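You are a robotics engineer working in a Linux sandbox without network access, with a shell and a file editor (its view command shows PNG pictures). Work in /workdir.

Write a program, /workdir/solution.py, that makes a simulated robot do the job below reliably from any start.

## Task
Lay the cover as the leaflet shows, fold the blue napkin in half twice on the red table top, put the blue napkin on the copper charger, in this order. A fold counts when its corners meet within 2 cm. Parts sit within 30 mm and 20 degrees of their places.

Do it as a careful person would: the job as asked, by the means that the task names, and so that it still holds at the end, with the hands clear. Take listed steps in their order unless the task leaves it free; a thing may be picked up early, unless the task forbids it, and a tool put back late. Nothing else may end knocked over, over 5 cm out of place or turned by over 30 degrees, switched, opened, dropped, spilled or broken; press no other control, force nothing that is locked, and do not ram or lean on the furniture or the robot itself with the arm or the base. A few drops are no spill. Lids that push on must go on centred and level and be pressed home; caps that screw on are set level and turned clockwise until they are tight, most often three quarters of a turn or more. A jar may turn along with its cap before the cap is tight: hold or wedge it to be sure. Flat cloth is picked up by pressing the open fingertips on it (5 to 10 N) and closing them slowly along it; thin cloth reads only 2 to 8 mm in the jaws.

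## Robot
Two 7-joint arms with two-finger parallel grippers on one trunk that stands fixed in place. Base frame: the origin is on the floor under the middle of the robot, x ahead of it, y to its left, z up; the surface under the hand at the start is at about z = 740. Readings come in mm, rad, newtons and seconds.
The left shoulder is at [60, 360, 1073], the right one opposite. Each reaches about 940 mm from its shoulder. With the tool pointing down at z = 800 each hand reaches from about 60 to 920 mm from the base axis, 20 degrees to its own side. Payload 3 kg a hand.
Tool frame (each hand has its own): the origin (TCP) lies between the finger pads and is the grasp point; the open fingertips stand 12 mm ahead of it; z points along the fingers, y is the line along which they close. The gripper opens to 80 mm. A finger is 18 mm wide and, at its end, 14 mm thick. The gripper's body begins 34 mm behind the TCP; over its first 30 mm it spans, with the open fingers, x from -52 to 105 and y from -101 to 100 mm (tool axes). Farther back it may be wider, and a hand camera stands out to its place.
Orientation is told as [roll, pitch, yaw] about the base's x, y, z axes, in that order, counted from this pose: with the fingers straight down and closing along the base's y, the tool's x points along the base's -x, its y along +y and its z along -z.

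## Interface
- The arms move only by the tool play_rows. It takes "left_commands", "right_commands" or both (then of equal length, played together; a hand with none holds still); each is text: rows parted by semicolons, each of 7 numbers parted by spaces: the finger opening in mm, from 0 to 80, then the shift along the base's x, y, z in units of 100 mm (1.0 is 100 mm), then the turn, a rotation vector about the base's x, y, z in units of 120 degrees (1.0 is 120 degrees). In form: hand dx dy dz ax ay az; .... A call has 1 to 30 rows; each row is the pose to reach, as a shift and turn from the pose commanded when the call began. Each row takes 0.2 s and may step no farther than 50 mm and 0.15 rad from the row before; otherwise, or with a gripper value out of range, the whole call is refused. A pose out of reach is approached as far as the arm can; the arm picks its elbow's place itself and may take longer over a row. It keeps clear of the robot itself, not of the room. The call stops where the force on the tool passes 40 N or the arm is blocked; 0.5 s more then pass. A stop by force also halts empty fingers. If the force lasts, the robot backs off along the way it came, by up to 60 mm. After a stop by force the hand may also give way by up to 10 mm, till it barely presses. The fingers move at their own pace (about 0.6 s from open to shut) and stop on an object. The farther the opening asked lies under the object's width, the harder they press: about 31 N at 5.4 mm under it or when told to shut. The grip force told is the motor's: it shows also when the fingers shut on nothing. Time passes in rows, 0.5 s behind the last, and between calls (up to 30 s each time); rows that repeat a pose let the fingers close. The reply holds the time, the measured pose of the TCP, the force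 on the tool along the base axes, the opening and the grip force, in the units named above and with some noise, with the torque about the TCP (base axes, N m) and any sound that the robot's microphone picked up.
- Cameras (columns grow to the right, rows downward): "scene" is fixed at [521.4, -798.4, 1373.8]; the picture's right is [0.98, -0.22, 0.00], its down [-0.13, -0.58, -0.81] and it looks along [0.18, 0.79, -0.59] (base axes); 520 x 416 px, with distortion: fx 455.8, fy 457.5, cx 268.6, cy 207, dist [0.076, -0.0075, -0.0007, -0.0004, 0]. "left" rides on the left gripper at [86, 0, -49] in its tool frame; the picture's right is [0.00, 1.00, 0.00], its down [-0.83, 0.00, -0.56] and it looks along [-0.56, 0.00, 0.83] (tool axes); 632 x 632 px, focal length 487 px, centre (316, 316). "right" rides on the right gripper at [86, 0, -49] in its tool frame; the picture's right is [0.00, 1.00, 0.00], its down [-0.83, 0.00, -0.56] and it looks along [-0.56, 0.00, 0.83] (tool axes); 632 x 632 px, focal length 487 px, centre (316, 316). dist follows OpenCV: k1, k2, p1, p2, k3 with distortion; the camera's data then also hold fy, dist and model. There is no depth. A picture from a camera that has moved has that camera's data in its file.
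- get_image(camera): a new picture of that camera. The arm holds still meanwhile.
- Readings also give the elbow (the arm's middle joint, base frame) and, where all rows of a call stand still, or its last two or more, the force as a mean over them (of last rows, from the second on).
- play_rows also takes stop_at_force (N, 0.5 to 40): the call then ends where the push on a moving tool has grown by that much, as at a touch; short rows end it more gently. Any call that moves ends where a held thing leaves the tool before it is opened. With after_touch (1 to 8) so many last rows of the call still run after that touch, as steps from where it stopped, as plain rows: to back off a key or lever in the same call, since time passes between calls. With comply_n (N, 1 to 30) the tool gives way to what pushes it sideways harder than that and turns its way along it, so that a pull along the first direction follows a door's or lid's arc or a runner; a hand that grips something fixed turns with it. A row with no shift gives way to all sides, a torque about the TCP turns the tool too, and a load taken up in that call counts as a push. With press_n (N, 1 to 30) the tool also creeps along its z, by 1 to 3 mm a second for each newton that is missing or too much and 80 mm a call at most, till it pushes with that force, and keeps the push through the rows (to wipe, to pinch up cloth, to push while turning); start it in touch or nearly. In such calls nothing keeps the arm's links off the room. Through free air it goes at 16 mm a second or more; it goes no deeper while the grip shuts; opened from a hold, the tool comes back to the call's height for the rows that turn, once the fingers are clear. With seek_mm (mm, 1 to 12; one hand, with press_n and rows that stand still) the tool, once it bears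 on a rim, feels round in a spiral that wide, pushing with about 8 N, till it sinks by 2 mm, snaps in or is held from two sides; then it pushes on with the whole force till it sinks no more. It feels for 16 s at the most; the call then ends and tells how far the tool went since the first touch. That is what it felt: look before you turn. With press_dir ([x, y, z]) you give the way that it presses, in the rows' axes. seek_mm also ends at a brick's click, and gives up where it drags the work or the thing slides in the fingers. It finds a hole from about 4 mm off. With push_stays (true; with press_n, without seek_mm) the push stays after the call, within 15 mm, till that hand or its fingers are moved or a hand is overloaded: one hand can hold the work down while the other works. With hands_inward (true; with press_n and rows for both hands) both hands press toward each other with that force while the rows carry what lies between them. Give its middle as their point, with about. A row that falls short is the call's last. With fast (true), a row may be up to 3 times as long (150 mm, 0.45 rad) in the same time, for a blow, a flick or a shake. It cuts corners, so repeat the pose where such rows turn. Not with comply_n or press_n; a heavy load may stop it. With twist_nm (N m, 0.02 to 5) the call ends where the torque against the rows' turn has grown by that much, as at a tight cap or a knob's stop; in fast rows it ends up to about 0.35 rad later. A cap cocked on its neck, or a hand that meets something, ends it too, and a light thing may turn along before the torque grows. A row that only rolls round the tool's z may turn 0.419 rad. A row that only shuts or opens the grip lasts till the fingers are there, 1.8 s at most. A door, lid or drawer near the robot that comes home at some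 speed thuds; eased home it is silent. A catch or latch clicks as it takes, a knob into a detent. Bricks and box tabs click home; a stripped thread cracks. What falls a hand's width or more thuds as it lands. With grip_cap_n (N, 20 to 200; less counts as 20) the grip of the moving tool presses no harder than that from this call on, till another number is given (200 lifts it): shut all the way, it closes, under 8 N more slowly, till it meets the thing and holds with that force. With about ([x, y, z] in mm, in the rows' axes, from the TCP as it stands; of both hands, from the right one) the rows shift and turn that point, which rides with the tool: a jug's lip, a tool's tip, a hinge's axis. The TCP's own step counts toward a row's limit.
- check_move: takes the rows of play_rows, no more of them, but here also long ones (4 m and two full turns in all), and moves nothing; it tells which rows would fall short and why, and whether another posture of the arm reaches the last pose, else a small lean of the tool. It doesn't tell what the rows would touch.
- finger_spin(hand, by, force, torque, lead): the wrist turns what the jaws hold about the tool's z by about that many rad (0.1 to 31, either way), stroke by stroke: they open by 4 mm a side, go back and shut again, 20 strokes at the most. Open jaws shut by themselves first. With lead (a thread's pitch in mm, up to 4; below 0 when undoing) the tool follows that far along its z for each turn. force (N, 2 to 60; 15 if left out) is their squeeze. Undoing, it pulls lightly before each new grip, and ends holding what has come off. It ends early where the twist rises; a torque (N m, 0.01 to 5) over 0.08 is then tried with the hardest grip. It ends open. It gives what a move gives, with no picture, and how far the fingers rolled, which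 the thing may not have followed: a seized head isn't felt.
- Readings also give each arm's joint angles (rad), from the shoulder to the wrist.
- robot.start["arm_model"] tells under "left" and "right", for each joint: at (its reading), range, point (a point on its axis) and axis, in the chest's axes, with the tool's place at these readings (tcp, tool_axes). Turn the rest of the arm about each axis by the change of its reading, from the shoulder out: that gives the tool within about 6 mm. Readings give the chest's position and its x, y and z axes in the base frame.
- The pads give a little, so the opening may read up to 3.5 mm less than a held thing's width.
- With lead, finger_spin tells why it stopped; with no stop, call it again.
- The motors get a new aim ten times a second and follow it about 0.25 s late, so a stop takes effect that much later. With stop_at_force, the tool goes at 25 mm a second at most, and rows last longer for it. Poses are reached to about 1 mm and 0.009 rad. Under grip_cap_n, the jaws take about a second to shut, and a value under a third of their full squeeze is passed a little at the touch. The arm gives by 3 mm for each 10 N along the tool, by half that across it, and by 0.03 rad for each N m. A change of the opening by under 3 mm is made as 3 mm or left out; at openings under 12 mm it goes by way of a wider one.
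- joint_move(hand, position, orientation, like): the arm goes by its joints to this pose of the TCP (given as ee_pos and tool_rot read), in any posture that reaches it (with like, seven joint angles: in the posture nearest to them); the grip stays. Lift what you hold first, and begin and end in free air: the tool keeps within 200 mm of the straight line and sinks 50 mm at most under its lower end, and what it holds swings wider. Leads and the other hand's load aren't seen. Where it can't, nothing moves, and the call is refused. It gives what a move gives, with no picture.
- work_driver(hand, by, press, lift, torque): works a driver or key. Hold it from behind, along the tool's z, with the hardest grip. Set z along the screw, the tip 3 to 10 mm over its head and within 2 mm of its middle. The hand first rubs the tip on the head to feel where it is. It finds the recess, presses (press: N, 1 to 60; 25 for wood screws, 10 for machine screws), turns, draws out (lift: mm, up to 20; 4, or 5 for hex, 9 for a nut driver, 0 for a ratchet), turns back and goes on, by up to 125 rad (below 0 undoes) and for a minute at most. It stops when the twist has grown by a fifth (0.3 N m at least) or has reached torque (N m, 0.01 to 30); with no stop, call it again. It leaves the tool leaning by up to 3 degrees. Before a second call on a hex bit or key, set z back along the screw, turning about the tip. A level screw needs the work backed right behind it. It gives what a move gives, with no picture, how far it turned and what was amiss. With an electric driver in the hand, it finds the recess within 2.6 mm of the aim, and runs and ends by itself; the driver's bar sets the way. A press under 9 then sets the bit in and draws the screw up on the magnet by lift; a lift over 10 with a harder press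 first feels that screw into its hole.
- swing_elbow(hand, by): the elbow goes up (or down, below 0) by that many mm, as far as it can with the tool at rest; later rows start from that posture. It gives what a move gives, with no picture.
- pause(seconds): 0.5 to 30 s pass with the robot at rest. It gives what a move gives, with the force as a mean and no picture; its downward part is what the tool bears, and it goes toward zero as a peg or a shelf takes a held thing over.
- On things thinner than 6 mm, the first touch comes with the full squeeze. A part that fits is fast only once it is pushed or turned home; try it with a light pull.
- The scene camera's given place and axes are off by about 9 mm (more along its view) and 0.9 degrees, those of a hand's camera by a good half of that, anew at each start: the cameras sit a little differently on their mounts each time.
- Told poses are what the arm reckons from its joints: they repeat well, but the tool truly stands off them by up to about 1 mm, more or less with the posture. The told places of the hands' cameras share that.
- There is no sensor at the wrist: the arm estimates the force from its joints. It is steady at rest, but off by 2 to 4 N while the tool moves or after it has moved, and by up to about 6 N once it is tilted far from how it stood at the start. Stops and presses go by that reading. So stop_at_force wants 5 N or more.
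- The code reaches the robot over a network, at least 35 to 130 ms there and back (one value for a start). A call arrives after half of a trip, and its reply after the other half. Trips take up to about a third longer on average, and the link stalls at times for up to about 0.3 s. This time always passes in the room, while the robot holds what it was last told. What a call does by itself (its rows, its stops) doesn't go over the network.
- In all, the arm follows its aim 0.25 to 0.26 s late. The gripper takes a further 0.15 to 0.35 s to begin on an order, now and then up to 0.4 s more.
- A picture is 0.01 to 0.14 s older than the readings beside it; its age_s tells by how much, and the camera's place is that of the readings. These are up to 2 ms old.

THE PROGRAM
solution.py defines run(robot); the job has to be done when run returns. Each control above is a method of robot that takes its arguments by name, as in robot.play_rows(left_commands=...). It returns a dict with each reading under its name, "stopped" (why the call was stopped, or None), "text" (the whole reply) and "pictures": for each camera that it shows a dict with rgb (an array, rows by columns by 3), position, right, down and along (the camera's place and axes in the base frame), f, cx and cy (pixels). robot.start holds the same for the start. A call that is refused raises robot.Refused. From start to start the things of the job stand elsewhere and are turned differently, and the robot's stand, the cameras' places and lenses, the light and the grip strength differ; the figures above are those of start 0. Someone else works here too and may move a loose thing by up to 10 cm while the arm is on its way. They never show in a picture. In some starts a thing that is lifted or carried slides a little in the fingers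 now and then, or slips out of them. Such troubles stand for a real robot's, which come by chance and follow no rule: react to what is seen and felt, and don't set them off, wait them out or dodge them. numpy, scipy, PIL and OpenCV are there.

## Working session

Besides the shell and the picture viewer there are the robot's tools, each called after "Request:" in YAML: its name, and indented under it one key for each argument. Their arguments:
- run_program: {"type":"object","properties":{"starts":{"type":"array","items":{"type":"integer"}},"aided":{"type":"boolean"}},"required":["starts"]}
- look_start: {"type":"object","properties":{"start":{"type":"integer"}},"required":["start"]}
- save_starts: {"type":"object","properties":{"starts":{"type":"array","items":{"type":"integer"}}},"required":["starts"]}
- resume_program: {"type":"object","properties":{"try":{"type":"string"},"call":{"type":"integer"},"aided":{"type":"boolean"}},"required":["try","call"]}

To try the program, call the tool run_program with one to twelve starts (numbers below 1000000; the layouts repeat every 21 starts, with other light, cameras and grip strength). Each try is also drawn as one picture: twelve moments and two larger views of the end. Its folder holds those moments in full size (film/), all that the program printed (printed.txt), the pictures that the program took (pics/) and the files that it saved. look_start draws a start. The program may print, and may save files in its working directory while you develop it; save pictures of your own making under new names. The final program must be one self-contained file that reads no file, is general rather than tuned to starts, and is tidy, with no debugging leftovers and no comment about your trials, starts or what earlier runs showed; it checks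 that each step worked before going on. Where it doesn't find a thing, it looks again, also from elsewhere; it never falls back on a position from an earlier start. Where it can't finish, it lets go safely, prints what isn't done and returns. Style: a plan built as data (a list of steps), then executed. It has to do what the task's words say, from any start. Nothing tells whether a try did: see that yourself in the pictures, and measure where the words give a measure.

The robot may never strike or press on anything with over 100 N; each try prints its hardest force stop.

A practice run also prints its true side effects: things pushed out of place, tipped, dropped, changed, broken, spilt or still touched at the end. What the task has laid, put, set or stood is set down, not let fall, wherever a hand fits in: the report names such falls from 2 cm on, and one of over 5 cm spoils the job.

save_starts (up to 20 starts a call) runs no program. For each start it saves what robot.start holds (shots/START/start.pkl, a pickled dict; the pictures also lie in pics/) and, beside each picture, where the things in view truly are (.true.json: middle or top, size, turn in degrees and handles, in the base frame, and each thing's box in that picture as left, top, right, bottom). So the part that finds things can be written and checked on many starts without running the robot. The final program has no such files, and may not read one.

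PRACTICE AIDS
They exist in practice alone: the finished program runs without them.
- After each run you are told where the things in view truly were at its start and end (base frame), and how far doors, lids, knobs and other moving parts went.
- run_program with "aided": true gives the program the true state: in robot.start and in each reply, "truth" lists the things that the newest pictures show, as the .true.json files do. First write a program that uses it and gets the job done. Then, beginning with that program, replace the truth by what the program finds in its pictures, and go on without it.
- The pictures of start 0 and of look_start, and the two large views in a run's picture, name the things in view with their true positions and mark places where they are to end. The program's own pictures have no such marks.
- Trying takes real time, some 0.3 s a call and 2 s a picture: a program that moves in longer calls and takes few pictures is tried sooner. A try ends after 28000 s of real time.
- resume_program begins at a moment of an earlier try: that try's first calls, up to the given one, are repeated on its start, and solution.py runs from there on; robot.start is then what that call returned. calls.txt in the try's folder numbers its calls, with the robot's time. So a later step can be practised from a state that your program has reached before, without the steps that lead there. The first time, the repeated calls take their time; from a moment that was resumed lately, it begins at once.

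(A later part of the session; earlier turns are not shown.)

```bash
cd /workdir && ls dev tmp && cat mk2.sh && wc -l dev/*.py && cat dev/p1_motion.py
```

```text
dev:
aid.py
base.py
data.py
e1.py
e10.py
e11.py
e12.py
e2.py
e3.py
e4.py
e5.py
e6.py
e7.py
e8.py
e9.py
h.py
mont.py
p1_motion.py
p2_view.py
p3_parts.py
p4_table.py
p5_cell.py
p6_cover.py
p7_cloth.py
p7_old.py
p8_napkin.py
spy.py

tmp:
a.png
b.png
c.png
cal.py
cl.py
col.py
crop.py
d.py
ed.py
g.py
heap.py
maps.py
plan.py
scenes0.png
scenes1.png
t.py
t2.py
tabs.py
v.py
#!/bin/sh
cd /workdir && ./mk.sh p1_motion.py p2_view.py p3_parts.py p4_table.py p5_cell.py p6_cover.py p7_cloth.py p8_napkin.py "$@"
    52 dev/aid.py
    65 dev/base.py
    25 dev/data.py
    19 dev/e1.py
     5 dev/e10.py
    31 dev/e11.py
    18 dev/e12.py
    23 dev/e2.py
    29 dev/e3.py
    16 dev/e4.py
    21 dev/e5.py
    10 dev/e6.py
    30 dev/e7.py
    20 dev/e8.py
    12 dev/e9.py
   149 dev/h.py
    13 dev/mont.py
   197 dev/p1_motion.py
   155 dev/p2_view.py
   177 dev/p3_parts.py
   319 dev/p4_table.py
   150 dev/p5_cell.py
   129 dev/p6_cover.py
   113 dev/p7_cloth.py
    62 dev/p7_old.py
   326 dev/p8_napkin.py
    52 dev/spy.py
  2218 total
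import functools
import itertools
import math
from collections import namedtuple

import cv2
import numpy as np
from scipy import ndimage, optimize
from scipy.spatial.transform import Rotation

# ---------------------------------------------------------------- the robot

HANDS = ("left", "right")
OTHER = {"left": "right", "right": "left"}
SIDE = {"left": 1.0, "right": -1.0}
TABLE_Z = 740.0
TIP = 12.0                      # the fingertips stand this far ahead of the TCP
TOUCH_Z = TABLE_Z + TIP         # TCP height at which they meet the table
ARM_REACH = 712.0               # shoulder to wrist centre, a little short of stretched
WRIST_BACK, WRIST_SIDE = 207.0, 88.0
FINGERS_DOWN = np.diag([-1.0, 1.0, -1.0])
CAMERA_AT = np.array([86.0, 0.0, -49.0])
CAMERA_LEAN = 34.2


class Trouble(Exception):
    """A step went wrong in a way that another attempt may mend."""


def heading(deg):
    return np.array([math.cos(math.radians(deg)), math.sin(math.radians(deg))])


def bearing(v):
    return math.degrees(math.atan2(v[1], v[0]))


def wrap(deg, period=360.0):
    return (deg + period / 2) % period - period / 2


def length(v):
    return float(np.linalg.norm(v))


def pose(xy, z, yaw=0.0, pitch=0.0, roll=0.0):
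    """A tool pose: x, y, z in mm, then roll, pitch, yaw in degrees."""
    return np.array([xy[0], xy[1], z, roll, pitch, yaw], float)


def raised(p, dz):
    return p + [0, 0, dz, 0, 0, 0]


def at_height(p, z):
    return raised(p, z - p[2])


def turn_of(p):
    return Rotation.from_euler("xyz", p[3:], degrees=True)


def tool_axes(p):
    (sr, sp, sy), (cr, cp, cy) = np.sin(np.radians(p[3:])), np.cos(np.radians(p[3:]))
    turn = np.array([[cy * cp, cy * sp * sr - sy * cr, cy * sp * cr + sy * sr],
                     [sy * cp, sy * sp * sr + cy * cr, sy * sp * cr - cy * sr],
                     [-sp, cp * sr, cp * cr]])
    return turn @ FINGERS_DOWN


def shoulder(hand):
    return np.array([60.0, 360.0 * SIDE[hand], 1073.0])


def wrist_twist(hand, p):
    """The tool's yaw against the arm's own direction, counted the way the wrist turns farther."""
    twist = -SIDE[hand] * (p[5] - bearing(p[:2] - shoulder(hand)[:2]))
    return 45.0 + wrap(twist - 45.0)


def unwound(hand, p):
    """The same pose, its yaw written so that blends stay inside the wrist's range."""
    q = p.copy()
    q[5] = bearing(p[:2] - shoulder(hand)[:2]) - SIDE[hand] * wrist_twist(hand, p)
    return q


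def stretch(hand, p):
    """Distance from the shoulder to the wrist centre at this tool pose."""
    along = tool_axes(p)[:, 2]
    v = p[:3] - WRIST_BACK * along - shoulder(hand)
    axial = v @ along
    return math.hypot(axial, length(v - axial * along) - WRIST_SIDE)


def reachable(hand, p):
    return stretch(hand, p) <= ARM_REACH and -105.0 <= wrist_twist(hand, p) <= 198.0


def drawn_in(hand, poses):
    """The path through these poses in short legs, bent toward the shoulder where it would leave the reach."""
    path = [poses[0]]
    for a, b in zip(poses, poses[1:]):
        legs = math.ceil(max(length((b - a)[:3]) / 40.0, np.abs(b - a)[3:].sum() / 7.5))
        for p in np.linspace(a, b, legs + 1)[1:]:
            while stretch(hand, p) > ARM_REACH + 1.0:
                p[:2] += 2.0 * heading(bearing(shoulder(hand)[:2] - p[:2]))
            path.append(p)
    return path


def viewpoint(target, distance, yaw, pitch):
    """The tool pose from which its camera looks at a point from that far."""
    p = pose((0, 0), 0, yaw, pitch)
    axes = tool_axes(p)
    lean = math.radians(CAMERA_LEAN)
    sight = axes @ [-math.sin(lean), 0.0, math.cos(lean)]
    p[:3] = np.asarray(target, float) - distance * sight - axes @ CAMERA_AT
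    return p


class Arms:
    """Absolute tool paths on top of the robot's relative rows."""

    def __init__(self, robot):
        self.robot = robot
        self.reply = robot.start
        self.aim = {h: self.measured(h) for h in HANDS}
        self.opening = {h: min(80.0, self.width(h)) for h in HANDS}
        self.pressed = set()        # hands whose aim a press has shifted

    def measured(self, hand):
        angles = np.degrees(self.reply[hand + "_tool_rot"])
        return unwound(hand, np.concatenate([self.reply[hand + "_ee_pos"], angles]))

    def width(self, hand):
        return self.reply[hand + "_width"]

    def force(self, hand):
        return np.array(self.reply[hand + "_wrist_force"])

    def arrived(self, hand, p, within=2.0):
        here = self.measured(hand)
        turn = math.degrees((turn_of(here) * turn_of(p).inv()).magnitude())
        return length(here[:3] - p[:3]) <= within and turn <= within / 2

    def play(self, paths, openings=None, **options):
        """Plays one pose a row for each hand, with one opening or one a row; returns why it stopped, if it did."""
        rows = max(len(path) for path in paths.values())
        openings = {hand: np.broadcast_to((openings or {}).get(hand, self.opening[hand]), rows) for hand in paths}
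        for first in range(0, rows, 30):
            commands = {}
            for hand, path in paths.items():
                part = list(zip(openings[hand], list(path) + [path[-1]] * rows))[first:first + 30]
                commands[hand + "_commands"] = "; ".join(self.row(hand, *row) for row in part)
                self.opening[hand], self.aim[hand] = part[-1][0], part[-1][1].copy()
            self.reply = self.robot.play_rows(**commands, **options)
            stopped = self.reply["stopped"]
            if "out of reach" in self.reply["text"] or not ("press_n" in options or all(
                    self.arrived(hand, self.aim[hand], 9.0) for hand in paths)):
                stopped = stopped or "fell short"
            for hand in paths:
                if stopped or "press_n" in options or hand in self.pressed:
                    self.aim[hand] = self.measured(hand)
            self.pressed = self.pressed | set(paths) if "press_n" in options else self.pressed - set(paths)
            if stopped:
                return stopped
        return None

    def row(self, hand, opening, p):
        shift = (p[:3] - self.aim[hand][:3]) / 100.0
        turn = (turn_of(p) * turn_of(self.aim[hand]).inv()).as_rotvec() / math.radians(120.0)
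        return " ".join("%.5f" % v for v in (opening, *shift, *turn))

    def paths(self, *goals, step=45.0):
        """Rows through a series of {hand: pose}, the hands keeping pace with each other."""
        here = {hand: self.aim[hand] for goal in goals for hand in goal}
        paths = {hand: [] for hand in here}
        for goal in goals:
            there = {h: unwound(h, goal[h]) if h in goal else here[h] for h in here}
            rows = max(math.ceil(max(length((there[h] - here[h])[:3]) / step,
                                     np.abs(there[h] - here[h])[3:].sum() / 8.0, 1.0)) for h in here)
            for hand in here:
                paths[hand] += list(np.linspace(here[hand], there[hand], rows + 1)[1:])
            here = there
        return paths

    def move(self, hand, *poses, opening=None, step=45.0, **options):
        openings = None if opening is None else {hand: opening}
        return self.play(self.paths(*({hand: p} for p in poses), step=step), openings, **options)

    def grip(self, hand, opening, rows=1, **options):
        return self.play({hand: [self.aim[hand]] * rows}, {hand: opening}, **options)

    def picture(self, camera):
        return self.robot.get_image(camera=camera)["pictures"][camera]
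```

```bash
cd /workdir && cat dev/p2_view.py dev/p4_table.py
```

```text
# ---------------------------------------------------------------- pictures

CHARGER_RADIUS, CHARGER_RIM_Z, CHARGER_WELL_Z = 150.0, 754.5, 745.0
NO_MOUNT_ERROR = np.zeros(6)


class View:
    """A hand camera's picture, with the correction found for that camera's mount."""

    def __init__(self, picture, mount=NO_MOUNT_ERROR):
        self.told_at = np.array(picture["position"], float)
        told = np.array([picture["right"], picture["down"], picture["along"]], float).T
        self.told_axes = Rotation.from_matrix(told).as_matrix()
        self.f, self.centre = picture["f"], np.array([picture["cx"], picture["cy"]]) - 0.5
        self.rgb = cv2.GaussianBlur(picture["rgb"].astype(np.float32), (0, 0), 0.8)
        red, green, blue = np.moveaxis(self.rgb + 4.0, 2, 0)
        self.green = np.log(green / red)        # the table is far below 0, white is 0
        self.blue = np.log(blue / green)        # gold is below 0, blue things above
        self.light = self.rgb.mean(axis=2)
        self.shape = self.light.shape
        self.remount(mount)

    def remount(self, mount):
        self.at = self.told_at + self.told_axes @ mount[:3]
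        self.axes = self.told_axes @ Rotation.from_rotvec(mount[3:], degrees=True).as_matrix()
        return self

    def project(self, points):
        local = (np.asarray(points, float) - self.at) @ self.axes
        return self.centre + self.f * local[..., :2] / np.maximum(local[..., 2:], 1.0)

    def rays(self, pixels):
        flat = (np.asarray(pixels, float) - self.centre) / self.f
        return np.concatenate([flat, np.ones_like(flat[..., :1])], axis=-1) @ self.axes.T

    def ground(self, pixels, z):
        """Where these pixels' rays meet the level plane at that height."""
        rays = self.rays(pixels)
        return self.at[:2] + rays[..., :2] * (z - self.at[2]) / np.minimum(rays[..., 2:], -0.02)

    def clear(self, pixels, margin=4):
        """Whether pixels lie in the picture and off the two corners that the open fingers fill."""
        height, width = self.shape
        u, v = pixels[..., 0], pixels[..., 1]
        inside = (u >= margin) & (u < width - margin) & (v >= margin) & (v < height - margin)
        return inside & ((v < 0.70 * height) | (np.abs(u - width / 2) < 0.23 * width))

    def sample(self, image, pixels):
        return ndimage.map_coordinates(image, [pixels[..., 1], pixels[..., 0]], order=1, mode="nearest")

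    def off_table(self):
        return (self.green > -0.26) | (self.blue < -0.14) | (self.blue > 0.12)

    def copper(self):
        return (self.blue < -0.17) & (self.green > -0.55) & (self.green < 0.0)


def with_z(xy, z):
    xy = np.asarray(xy, float)
    return np.concatenate([xy, np.full_like(xy[..., :1], z)], axis=-1)


def circle(centre, radius, count=24):
    angles = np.linspace(0, 2 * math.pi, count, endpoint=False)
    return np.asarray(centre)[:2] + radius * np.stack([np.cos(angles), np.sin(angles)], axis=1)


def blobs(mask, least):
    """Outlines of a mask's connected parts of at least that many pixels, the largest first."""
    outlines, _ = cv2.findContours(mask.astype(np.uint8), cv2.RETR_EXTERNAL, cv2.CHAIN_APPROX_NONE)
    outlines = [o[:, 0] for o in outlines if cv2.contourArea(o) >= least]
    return sorted(outlines, key=cv2.contourArea, reverse=True)


def morph(mask, operation, size):
    kernel = cv2.getStructuringElement(cv2.MORPH_ELLIPSE, (size, size))
    return cv2.morphologyEx(mask.astype(np.uint8), operation, kernel) > 0


def find_charger(view):
    """The charger's middle and pixels on its rim, or None."""
    for outline in blobs(morph(view.copper(), cv2.MORPH_OPEN, 5), 8000)[:2]:
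        points = view.ground(outline[view.clear(outline)], CHARGER_RIM_Z)
        if len(points) < 200:
            continue
        inside = view.ground(outline.mean(axis=0), CHARGER_RIM_Z)
        fit = optimize.least_squares(lambda c: np.linalg.norm(points - c, axis=1) - CHARGER_RADIUS,
                                     inside, loss="cauchy", f_scale=4.0)
        rim = rim_pixels(view, fit.x)
        if len(rim) >= 50 and np.median(np.abs(fit.fun)) < 6.0:
            return fit.x, rim
    return None


def rim_pixels(view, centre):
    """Sub-pixel points where the copper gives way to the table, sought along radii."""
    radii = np.arange(CHARGER_RADIUS - 14, CHARGER_RADIUS + 18, 0.25)
    spokes = view.project(with_z(np.stack([circle(centre, r, 180) for r in radii], axis=1), CHARGER_RIM_Z))
    spokes = spokes[view.clear(spokes).all(axis=1)]
    found = []
    for spoke, green, covered in zip(spokes, view.sample(view.rgb[..., 1], spokes),
                                     view.sample(view.off_table().astype(float), spokes)):
        if covered[:8].min() < 0.5 or covered[-24:].max() > 0.5:
            continue
        last = np.flatnonzero(covered > 0.5)[-1]
        near = np.arange(max(last - 12, 1), last + 12)
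        found.append(spoke[near[np.argmax(green[near - 1] - green[near + 1])]])
    return np.array(found).reshape(-1, 2)


def fit_mount(sightings, centre):
    """The mount error that makes several views of the rim agree; also the rim's middle and misfit."""
    prior = np.array([5.0, 5.0, 5.0, 0.5, 0.5, 0.5])

    def misfit(x):
        errors = [np.linalg.norm(view.remount(x[:6]).ground(rim, CHARGER_RIM_Z) - x[6:], axis=1) - CHARGER_RADIUS
                  for view, rim in sightings]
        return np.concatenate(errors + [2.0 * x[:6] / prior])

    fit = optimize.least_squares(misfit, np.concatenate([NO_MOUNT_ERROR, centre]), loss="soft_l1", f_scale=1.0)
    return fit.x[:6], fit.x[6:], float(np.median(np.abs(fit.fun[:-6])))


class Chart:
    """A view redrawn from straight above on a level plane, a pixel to the mm: rows x, columns y."""

    def __init__(self, view, z, low=None, high=None):
        if low is None:
            height, width = view.shape
            seen = view.ground([[0, 0], [width, 0], [0, height], [width, height]], z)
            low = np.maximum(seen.min(axis=0), (330, -800))
            high = np.minimum(seen.max(axis=0), (1060, 800))
        self.view, self.z, self.origin = view, z, np.floor(low)
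        size = np.maximum(np.ceil(high) - self.origin, 80).astype(int)
        self.points = self.origin + np.moveaxis(np.indices(size), 0, 2)
        self.pixels = view.project(with_z(self.points, z)).astype(np.float32)
        steep = np.linalg.norm(self.points - view.at[:2], axis=2) < 1.9 * (view.at[2] - z)
        self.seen = view.clear(self.pixels) & steep

    def draw(self, image):
        return cv2.remap(image.astype(np.float32), self.pixels, None, cv2.INTER_LINEAR,
                         borderMode=cv2.BORDER_REPLICATE)

    def mask(self, mask):
        return (self.draw(mask) > 0.5) & self.seen

    def place(self, outline):
        """Base coordinates of an outline's (column, row) points."""
        return self.origin + np.asarray(outline, float)[..., ::-1]

    def value(self, image, xy):
        where = np.moveaxis(np.asarray(xy, float) - self.origin, -1, 0)
        return ndimage.map_coordinates(image.astype(np.float32), where, order=1, mode="constant")


# ---------------------------------------------------------------- room on the table

MAP_LOW, MAP_HIGH, CELL = np.array([250.0, -900.0]), np.array([1300.0, 900.0]), 2.5
LEAFLET_HEIGHT, LEAFLET_LEAN = 275.0, 25.0
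Grasp = namedtuple("Grasp", "cost pose opening")
Transfer = namedtuple("Transfer", "cost hand pick place goal")
Pull = namedtuple("Pull", "cost hand start end")
PULL_OPENING = 50.0


def dense(outline):
    return np.vstack([np.linspace(a, b, 1 + int(length(b - a) / 8), endpoint=False)
                      for a, b in zip(outline, np.roll(outline, -1, axis=0))])


@functools.lru_cache(maxsize=None)
def gripper_points(opening):
    """Points on the undersides of the fingers and of the hand, in the tool's frame."""
    def slab(xs, ys, z):
        return [(x, y, z) for x in xs for y in ys]

    fingers = []
    for z, thick in ((TIP, 14), (-4, 16), (-20, 23)):
        for side in (-1, 1):
            fingers += slab((-9, 0, 9), side * (opening / 2 + np.linspace(0, thick, 3)), z)
    body = slab(np.linspace(-32, 32, 5), np.linspace(-101, 101, 13), -34)
    body += slab((-52,), np.linspace(-40, 40, 5), -38)
    body += slab(np.linspace(45, 105, 5), (-20, 0, 20), -34) + slab((105,), (-20, 0, 20), -70)
    body += slab((-52, 35), np.linspace(-101, 101, 7), -100)
    for z in (-160, -260):
        body += [(x, y, z) for x, y in circle((0, 0), 60, 12)]
    return np.array(fingers, float), np.array(body, float)


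def cells_of(xy):
    cells = np.rint((np.asarray(xy)[..., :2] - MAP_LOW) / CELL).astype(int)
    return np.clip(cells, 0, ((MAP_HIGH - MAP_LOW) / CELL).astype(int) - 1)


def grown(mask, margin):
    return morph(mask, cv2.MORPH_DILATE, 2 * round(margin / CELL) + 1)


class Table:
    """What the pictures have shown of the table: bare top, leaflet, napkin, charger and parts."""

    def __init__(self):
        size = ((MAP_HIGH - MAP_LOW) / CELL).astype(int)
        self.points = MAP_LOW + CELL * np.moveaxis(np.indices(size), 0, 2)
        self.seen, self.bare, self.cloth = (np.zeros(size, bool) for _ in range(3))
        self.charger = None
        self.spots = {}
        self.ahead = 0.0
        self.edge = None

    def note(self, view):
        pixels = view.project(with_z(self.points, TABLE_Z)).astype(np.float32)
        near = np.linalg.norm(self.points - view.at[:2], axis=2) < 1.6 * (view.at[2] - TABLE_Z)
        seen = view.clear(pixels) & near

        def drawn(mask):
            return cv2.remap(mask.astype(np.uint8), pixels, None, cv2.INTER_NEAREST) > 0

        bare = morph(drawn(~view.off_table()) & seen, cv2.MORPH_OPEN, 3)
        self.cloth |= morph(drawn(cloth_mask(view)) & seen & ~self.bare, cv2.MORPH_OPEN, 9)
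        self.cloth &= ~bare
        self.bare |= bare
        self.seen |= seen

    def find_edge(self):
        """The near edge of the top; the cover is laid square to it."""
        first = self.bare.argmax(axis=0)
        columns = np.arange(len(first))
        sure = self.bare.any(axis=0) & self.seen[first - 4, columns]
        points = self.points[first, columns][sure]
        points = points[(points[:, 0] < self.charger[0]) & (np.abs(points[:, 1] - self.charger[1]) < 400)]
        if len(points) < 60:
            return False
        fit = optimize.least_squares(lambda e: points[:, 0] - e[0] - e[1] * (points[:, 1] - self.charger[1]),
                                     [np.median(points[:, 0]), 0.0], loss="cauchy", f_scale=2.0)
        self.ahead = -math.degrees(math.atan(fit.x[1]))
        self.edge = fit.x[0] - self.charger[0]
        return True

    def from_charger(self, ahead, left):
        return placed([ahead, left], Spot(self.charger, self.ahead))

    def base(self, points):
        """Base coordinates of points given as mm in from the near edge and mm left of the charger's middle."""
        return placed(np.asarray(points) + (self.edge, 0.0), Spot(self.charger, self.ahead))

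    def local(self, xy):
        return placed(np.asarray(xy) - self.charger, Spot(0.0, -self.ahead)) - (self.edge, 0.0)

    def on_top(self, xy, inset):
        """Whether points lie that far inside the part of the top that was seen."""
        top = np.zeros(self.bare.shape, np.uint8)
        cv2.fillConvexPoly(top, cv2.convexHull(cv2.findNonZero(morph(self.bare, cv2.MORPH_OPEN, 9).view(np.uint8))), 1)
        return CELL * ndimage.distance_transform_edt(top)[tuple(np.moveaxis(cells_of(xy), -1, 0))] >= inset

    def footprint(self, outline):
        mask = np.zeros(self.bare.shape, np.uint8)
        cv2.fillPoly(mask, [cells_of(outline)[:, ::-1].astype(np.int32)], 1)
        return mask > 0

    def fixtures(self, margin, cloth_height):
        """Heights above the top of the leaflet, the charger and the napkin."""
        behind = self.points[..., 0] > self.charger[0] + CHARGER_RADIUS + 40
        unknown = ~self.bare & behind
        for name, spot in self.spots.items():
            unknown &= ~grown(self.footprint(placed(PARTS[name].outline, spot)), 5)
        leaflet = grown(morph(unknown, cv2.MORPH_OPEN, 25), margin + 2)
        depth = CELL * np.cumsum(leaflet, axis=0)
        heights = np.minimum(depth / math.tan(math.radians(LEAFLET_LEAN)), LEAFLET_HEIGHT)
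        radius = np.linalg.norm(self.points - self.charger, axis=2)
        charger = np.interp(radius, [100 - margin, 112 - margin, 135 - margin, CHARGER_RADIUS + margin],
                            [5, 10, 15, 15], right=0)
        return np.maximum.reduce([heights, charger, cloth_height * grown(self.cloth, margin)])

    def with_parts(self, heights, spots, margin):
        for name, spot in spots.items():
            heights = np.maximum(heights, PARTS[name].height * grown(
                self.footprint(placed(PARTS[name].outline, spot)), margin))
        return heights

    def heights(self, margin, without=(), cloth_height=60.0):
        others = {n: s for n, s in self.spots.items() if n not in without}
        return self.with_parts(self.fixtures(margin, cloth_height), others, margin)


def headroom(heights, points):
    """How far the lowest of these points stays above what stands under it."""
    return float((points[:, 2] - TABLE_Z - heights[tuple(cells_of(points).T)]).min())


def carried(points, p):
    return p[:3] + points @ tool_axes(p).T


def hand_fits(heights, p, opening):
    fingers, body = gripper_points(opening)
    return headroom(heights, carried(fingers, p)) > -1.0 and headroom(heights, carried(body, p)) > 2.5


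def hand_points(opening):
    return np.vstack(gripper_points(opening))


def path_headroom(heights, points, poses):
    """The least headroom of points of the tool along a path through these poses."""
    steps = [np.linspace(a, b, 2 + int(max(length((b - a)[:3]) / 12, np.abs(b - a)[3:].max() / 5)))
             for a, b in zip(poses, poses[1:])]
    return min(headroom(heights, carried(points, p)) for p in np.vstack(steps))


class Planner:
    """Chooses how a part gets from where it is to its place."""

    MARGINS = ((12.0, 0.0), (7.0, 12.0), (3.0, 40.0))       # mm kept from other things, and its cost
    PITCHES = (0, -10, 10, -15, -20, 20, -25, -30, 30, 38, 45)

    def __init__(self, table):
        self.table = table
        self.fixtures = [table.fixtures(margin, cloth_height=35.0) for margin, _ in self.MARGINS]

    def maps(self, spots, name):
        others = {n: s for n, s in spots.items() if n != name}
        return [self.table.with_parts(fixed, others, margin) for fixed, (margin, _) in zip(self.fixtures, self.MARGINS)]

    def holds(self, name, picking):
        """Ways to hold a part: (how it sits in the fingers, turn of the hand on it, roll, cost)."""
        symmetry = PARTS[name].symmetry
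        for pitch in self.PITCHES:
            if symmetry == 0:
                yield from (((pitch, 0, 0), turn, 0, abs(pitch)) for turn in range(0, 360, 15))
                continue
            skews = (0, -15, 15, -28, 28) if picking else (0,)
            rolls = (0, -7, 7, -13, 13, -18, 18)[:1 if not picking else 3 if symmetry == 360 else 7]
            for along in (0, -18, 12) if symmetry == 360 else (0,):
                for turn in range(0, 360, 180 if symmetry == 360 else 90):
                    seat = (pitch, along, turn % symmetry)
                    cost = abs(pitch) + abs(along)
                    yield from ((seat, turn + skew, roll, cost + 2.5 * abs(roll) + 2 * abs(skew))
                                for skew in skews for roll in rolls)

    def grasps(self, name, spot, hand, maps, picking):
        """The cheapest feasible grasp for each way the part can sit in the fingers."""
        part, best = PARTS[name], {}
        if length(spot.xy - shoulder(hand)[:2]) > 910:
            return best
        rooms = [i for i, heights in enumerate(maps)
                 if picking or headroom(heights, with_z(placed(dense(part.outline), spot), TABLE_Z)) >= 0]
        for seat, turn, roll, cost in sorted(self.holds(name, picking), key=lambda hold: hold[3]) if rooms else ():
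            if seat in best and best[seat].cost < cost:
                continue
            p = unwound(hand, pose(placed([seat[1], 0], spot), part.grip_z, spot.yaw + turn, seat[0], roll))
            if not reachable(hand, raised(p, 3.0)):
                continue
            cost += 0.6 * max(0.0, stretch(hand, p) - 685) + 0.06 * abs(wrist_twist(hand, p) - 20)
            skew = abs(wrap(turn, 90)) if part.symmetry else 0
            span = part.width + (45 if part.symmetry == 90 else 18) * math.sin(math.radians(skew))
            for room in rooms:
                for slack, dear in ((26, 0), (14, 8)) if picking and not roll else ((14, 0),):
                    opening = min(80.0, span + slack)
                    q = raised(p, max(0.0, TABLE_Z + 1.2 - carried(gripper_points(opening)[0], p)[:, 2].min()))
                    total = cost + dear + self.MARGINS[room][1]
                    if (seat not in best or total < best[seat].cost) and hand_fits(maps[room], q, opening):
                        best[seat] = Grasp(total, q, opening)
        return best

    def picks(self, name, spots):
        maps = self.maps(spots, name)
        return {hand: self.grasps(name, spots[name], hand, maps, True) for hand in HANDS}

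    def direct(self, name, picks, goal, maps):
        """The cheapest single pick and place, or None."""
        options = []
        for hand in HANDS:
            places = self.grasps(name, goal, hand, maps, False) if picks[hand] else {}
            options += [Transfer(picks[hand][s].cost + places[s].cost + 40, hand, picks[hand][s], places[s], goal)
                        for s in places if s in picks[hand]]
        return min(options, key=lambda t: t.cost, default=None)

    def free_spots(self, name, maps, start, goal):
        """Roomy spots on the top, those least out of the way first."""
        grid = self.table.points[::8, ::8].reshape(-1, 2)
        grid = grid[self.table.on_top(grid, 55) & (grid[:, 0] < 880)]
        yaws = {0: (0,), 90: (start.yaw, goal.yaw), 360: goal.yaw + np.arange(-90, 61, 30)}
        spots = [Spot(xy, yaw) for xy in grid for yaw in yaws[PARTS[name].symmetry]
                 if length(xy - start.xy) > 40 and length(xy - goal.xy) > 60]
        outline = dense(PARTS[name].outline)
        spots = [s for s in spots if headroom(maps[0], with_z(placed(outline, s), TABLE_Z)) >= 0]
        inside = self.table.on_top(np.array([placed(outline, s) for s in spots]), 30).all(axis=1)
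        return sorted((s for s, ok in zip(spots, inside) if ok),
                      key=lambda s: length(s.xy - start.xy) + length(s.xy - goal.xy) + abs(s.xy[0] - 650))

    def by_way_of(self, name, spots, picks, goal, candidates, enough):
        """Pairs of transfers through the first few candidate spots that serve, the cheapest first."""
        maps, pairs = self.maps(spots, name), []
        for spot in candidates[:80]:
            first = self.direct(name, picks, spot, maps)
            second = first and self.direct(name, self.picks(name, {**spots, name: spot}), goal, maps)
            if second:
                pairs.append([first, second])
            if len(pairs) == enough:
                break
        return sorted(pairs, key=total_cost)

    def route(self, name, goal, spots):
        """One transfer, or two by way of a spot that both grasps can serve; None if there is no way."""
        maps, picks = self.maps(spots, name), self.picks(name, spots)
        givers = [hand for hand in HANDS if picks[hand]]
        takers = [hand for hand in HANDS if self.grasps(name, goal, hand, maps, False)]
        if not givers or not takers:
            return self.pull(name, spots, maps) if takers and PARTS[name].symmetry == 360 else None
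        single = self.direct(name, picks, goal, maps)
        options = [[single]] if single else []
        if single is None or single.cost > 120:
            between = [s for s in self.free_spots(name, maps, spots[name], goal)
                       if all(min(length(s.xy - shoulder(h)[:2]) for h in hands) < 785 for hands in (givers, takers))]
            options += self.by_way_of(name, spots, picks, goal, between, 6)
        return min(options, key=total_cost, default=None)

    def pull(self, name, spots, maps):
        """Cutlery beyond the reach of a level grasp is drawn nearer with two fingertips."""
        spot, outline = spots[name], dense(PARTS[name].outline)
        hand = min(HANDS, key=lambda h: length(spot.xy - shoulder(h)[:2]))
        inward = max((spot.yaw + 90, spot.yaw - 90), key=lambda a: heading(a) @ (shoulder(hand)[:2] - spot.xy))
        for distance, pitch, skew in itertools.product((85, 70, 55, 40, 25), (20, 30, 38, 45), (0, -12, 12)):
            line = [Spot(spot.xy + d * heading(inward), spot.yaw) for d in np.linspace(0, distance, 6)]
            start, end = (unwound(hand, pose(spot.xy + d * heading(inward), TABLE_Z, inward + skew, pitch))
                          for d in (-30, distance - 8))
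            lift = TABLE_Z + 1.5 - carried(gripper_points(PULL_OPENING)[0], start)[:, 2].min()
            start, end = raised(start, lift), raised(end, lift)
            if (all(reachable(hand, p) and hand_fits(maps[1], p, PULL_OPENING) for p in np.linspace(start, end, 6))
                    and all(headroom(maps[2], with_z(placed(outline, s), TABLE_Z)) >= 0 for s in line[1:])
                    and any(self.picks(name, {**spots, name: line[-1]}).values())):
                return [Pull(200.0, hand, start, end)]
        return None

    def next_move(self, name, goals, later):
        """(part, transfer) that brings this part nearer its place. Parts that come later go aside
        first where they are in its way, or where it would shut them in."""
        spots = self.table.spots
        later = [n for n in later if n in spots]
        legs = self.route(name, goals[name], spots)
        if legs:
            for other in later:
                if not any(self.picks(other, {**spots, name: goals[name]}).values()):
                    transfer = self.set_aside(other, goals)
                    if transfer:
                        return other, transfer
            return name, legs[0]
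        for away in [(n,) for n in later] + list(itertools.combinations(later, 2)):
            if self.route(name, goals[name], {n: s for n, s in spots.items() if n not in away}):
                for other in away:
                    transfer = self.set_aside(other, goals)
                    if transfer:
                        return other, transfer
        raise Trouble("no way to bring the %s to its place" % name)

    def set_aside(self, name, goals):
        """A transfer to a spot clear of the other parts and of their places, or None."""
        spots = self.table.spots
        maps, picks = self.maps(spots, name), self.picks(name, spots)
        givers = [hand for hand in HANDS if picks[hand]]
        gap = 135 if PARTS[name].height > 45 else 60
        wanted = np.vstack([placed(dense(PARTS[n].outline), s)
                            for n, s in [*goals.items(), *spots.items()] if n != name])
        clear = [s for s in (self.free_spots(name, maps, spots[name], goals[name]) if givers else ())
                 if np.linalg.norm(wanted - s.xy, axis=1).min() > gap
                 and min(length(s.xy - shoulder(hand)[:2]) for hand in givers) < 790]
        transfers = (self.direct(name, picks, spot, maps) for spot in clear[:80])
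        return min(itertools.islice(filter(None, transfers), 6), key=lambda t: t.cost, default=None)


def total_cost(transfers):
    return sum(transfer.cost for transfer in transfers)
```

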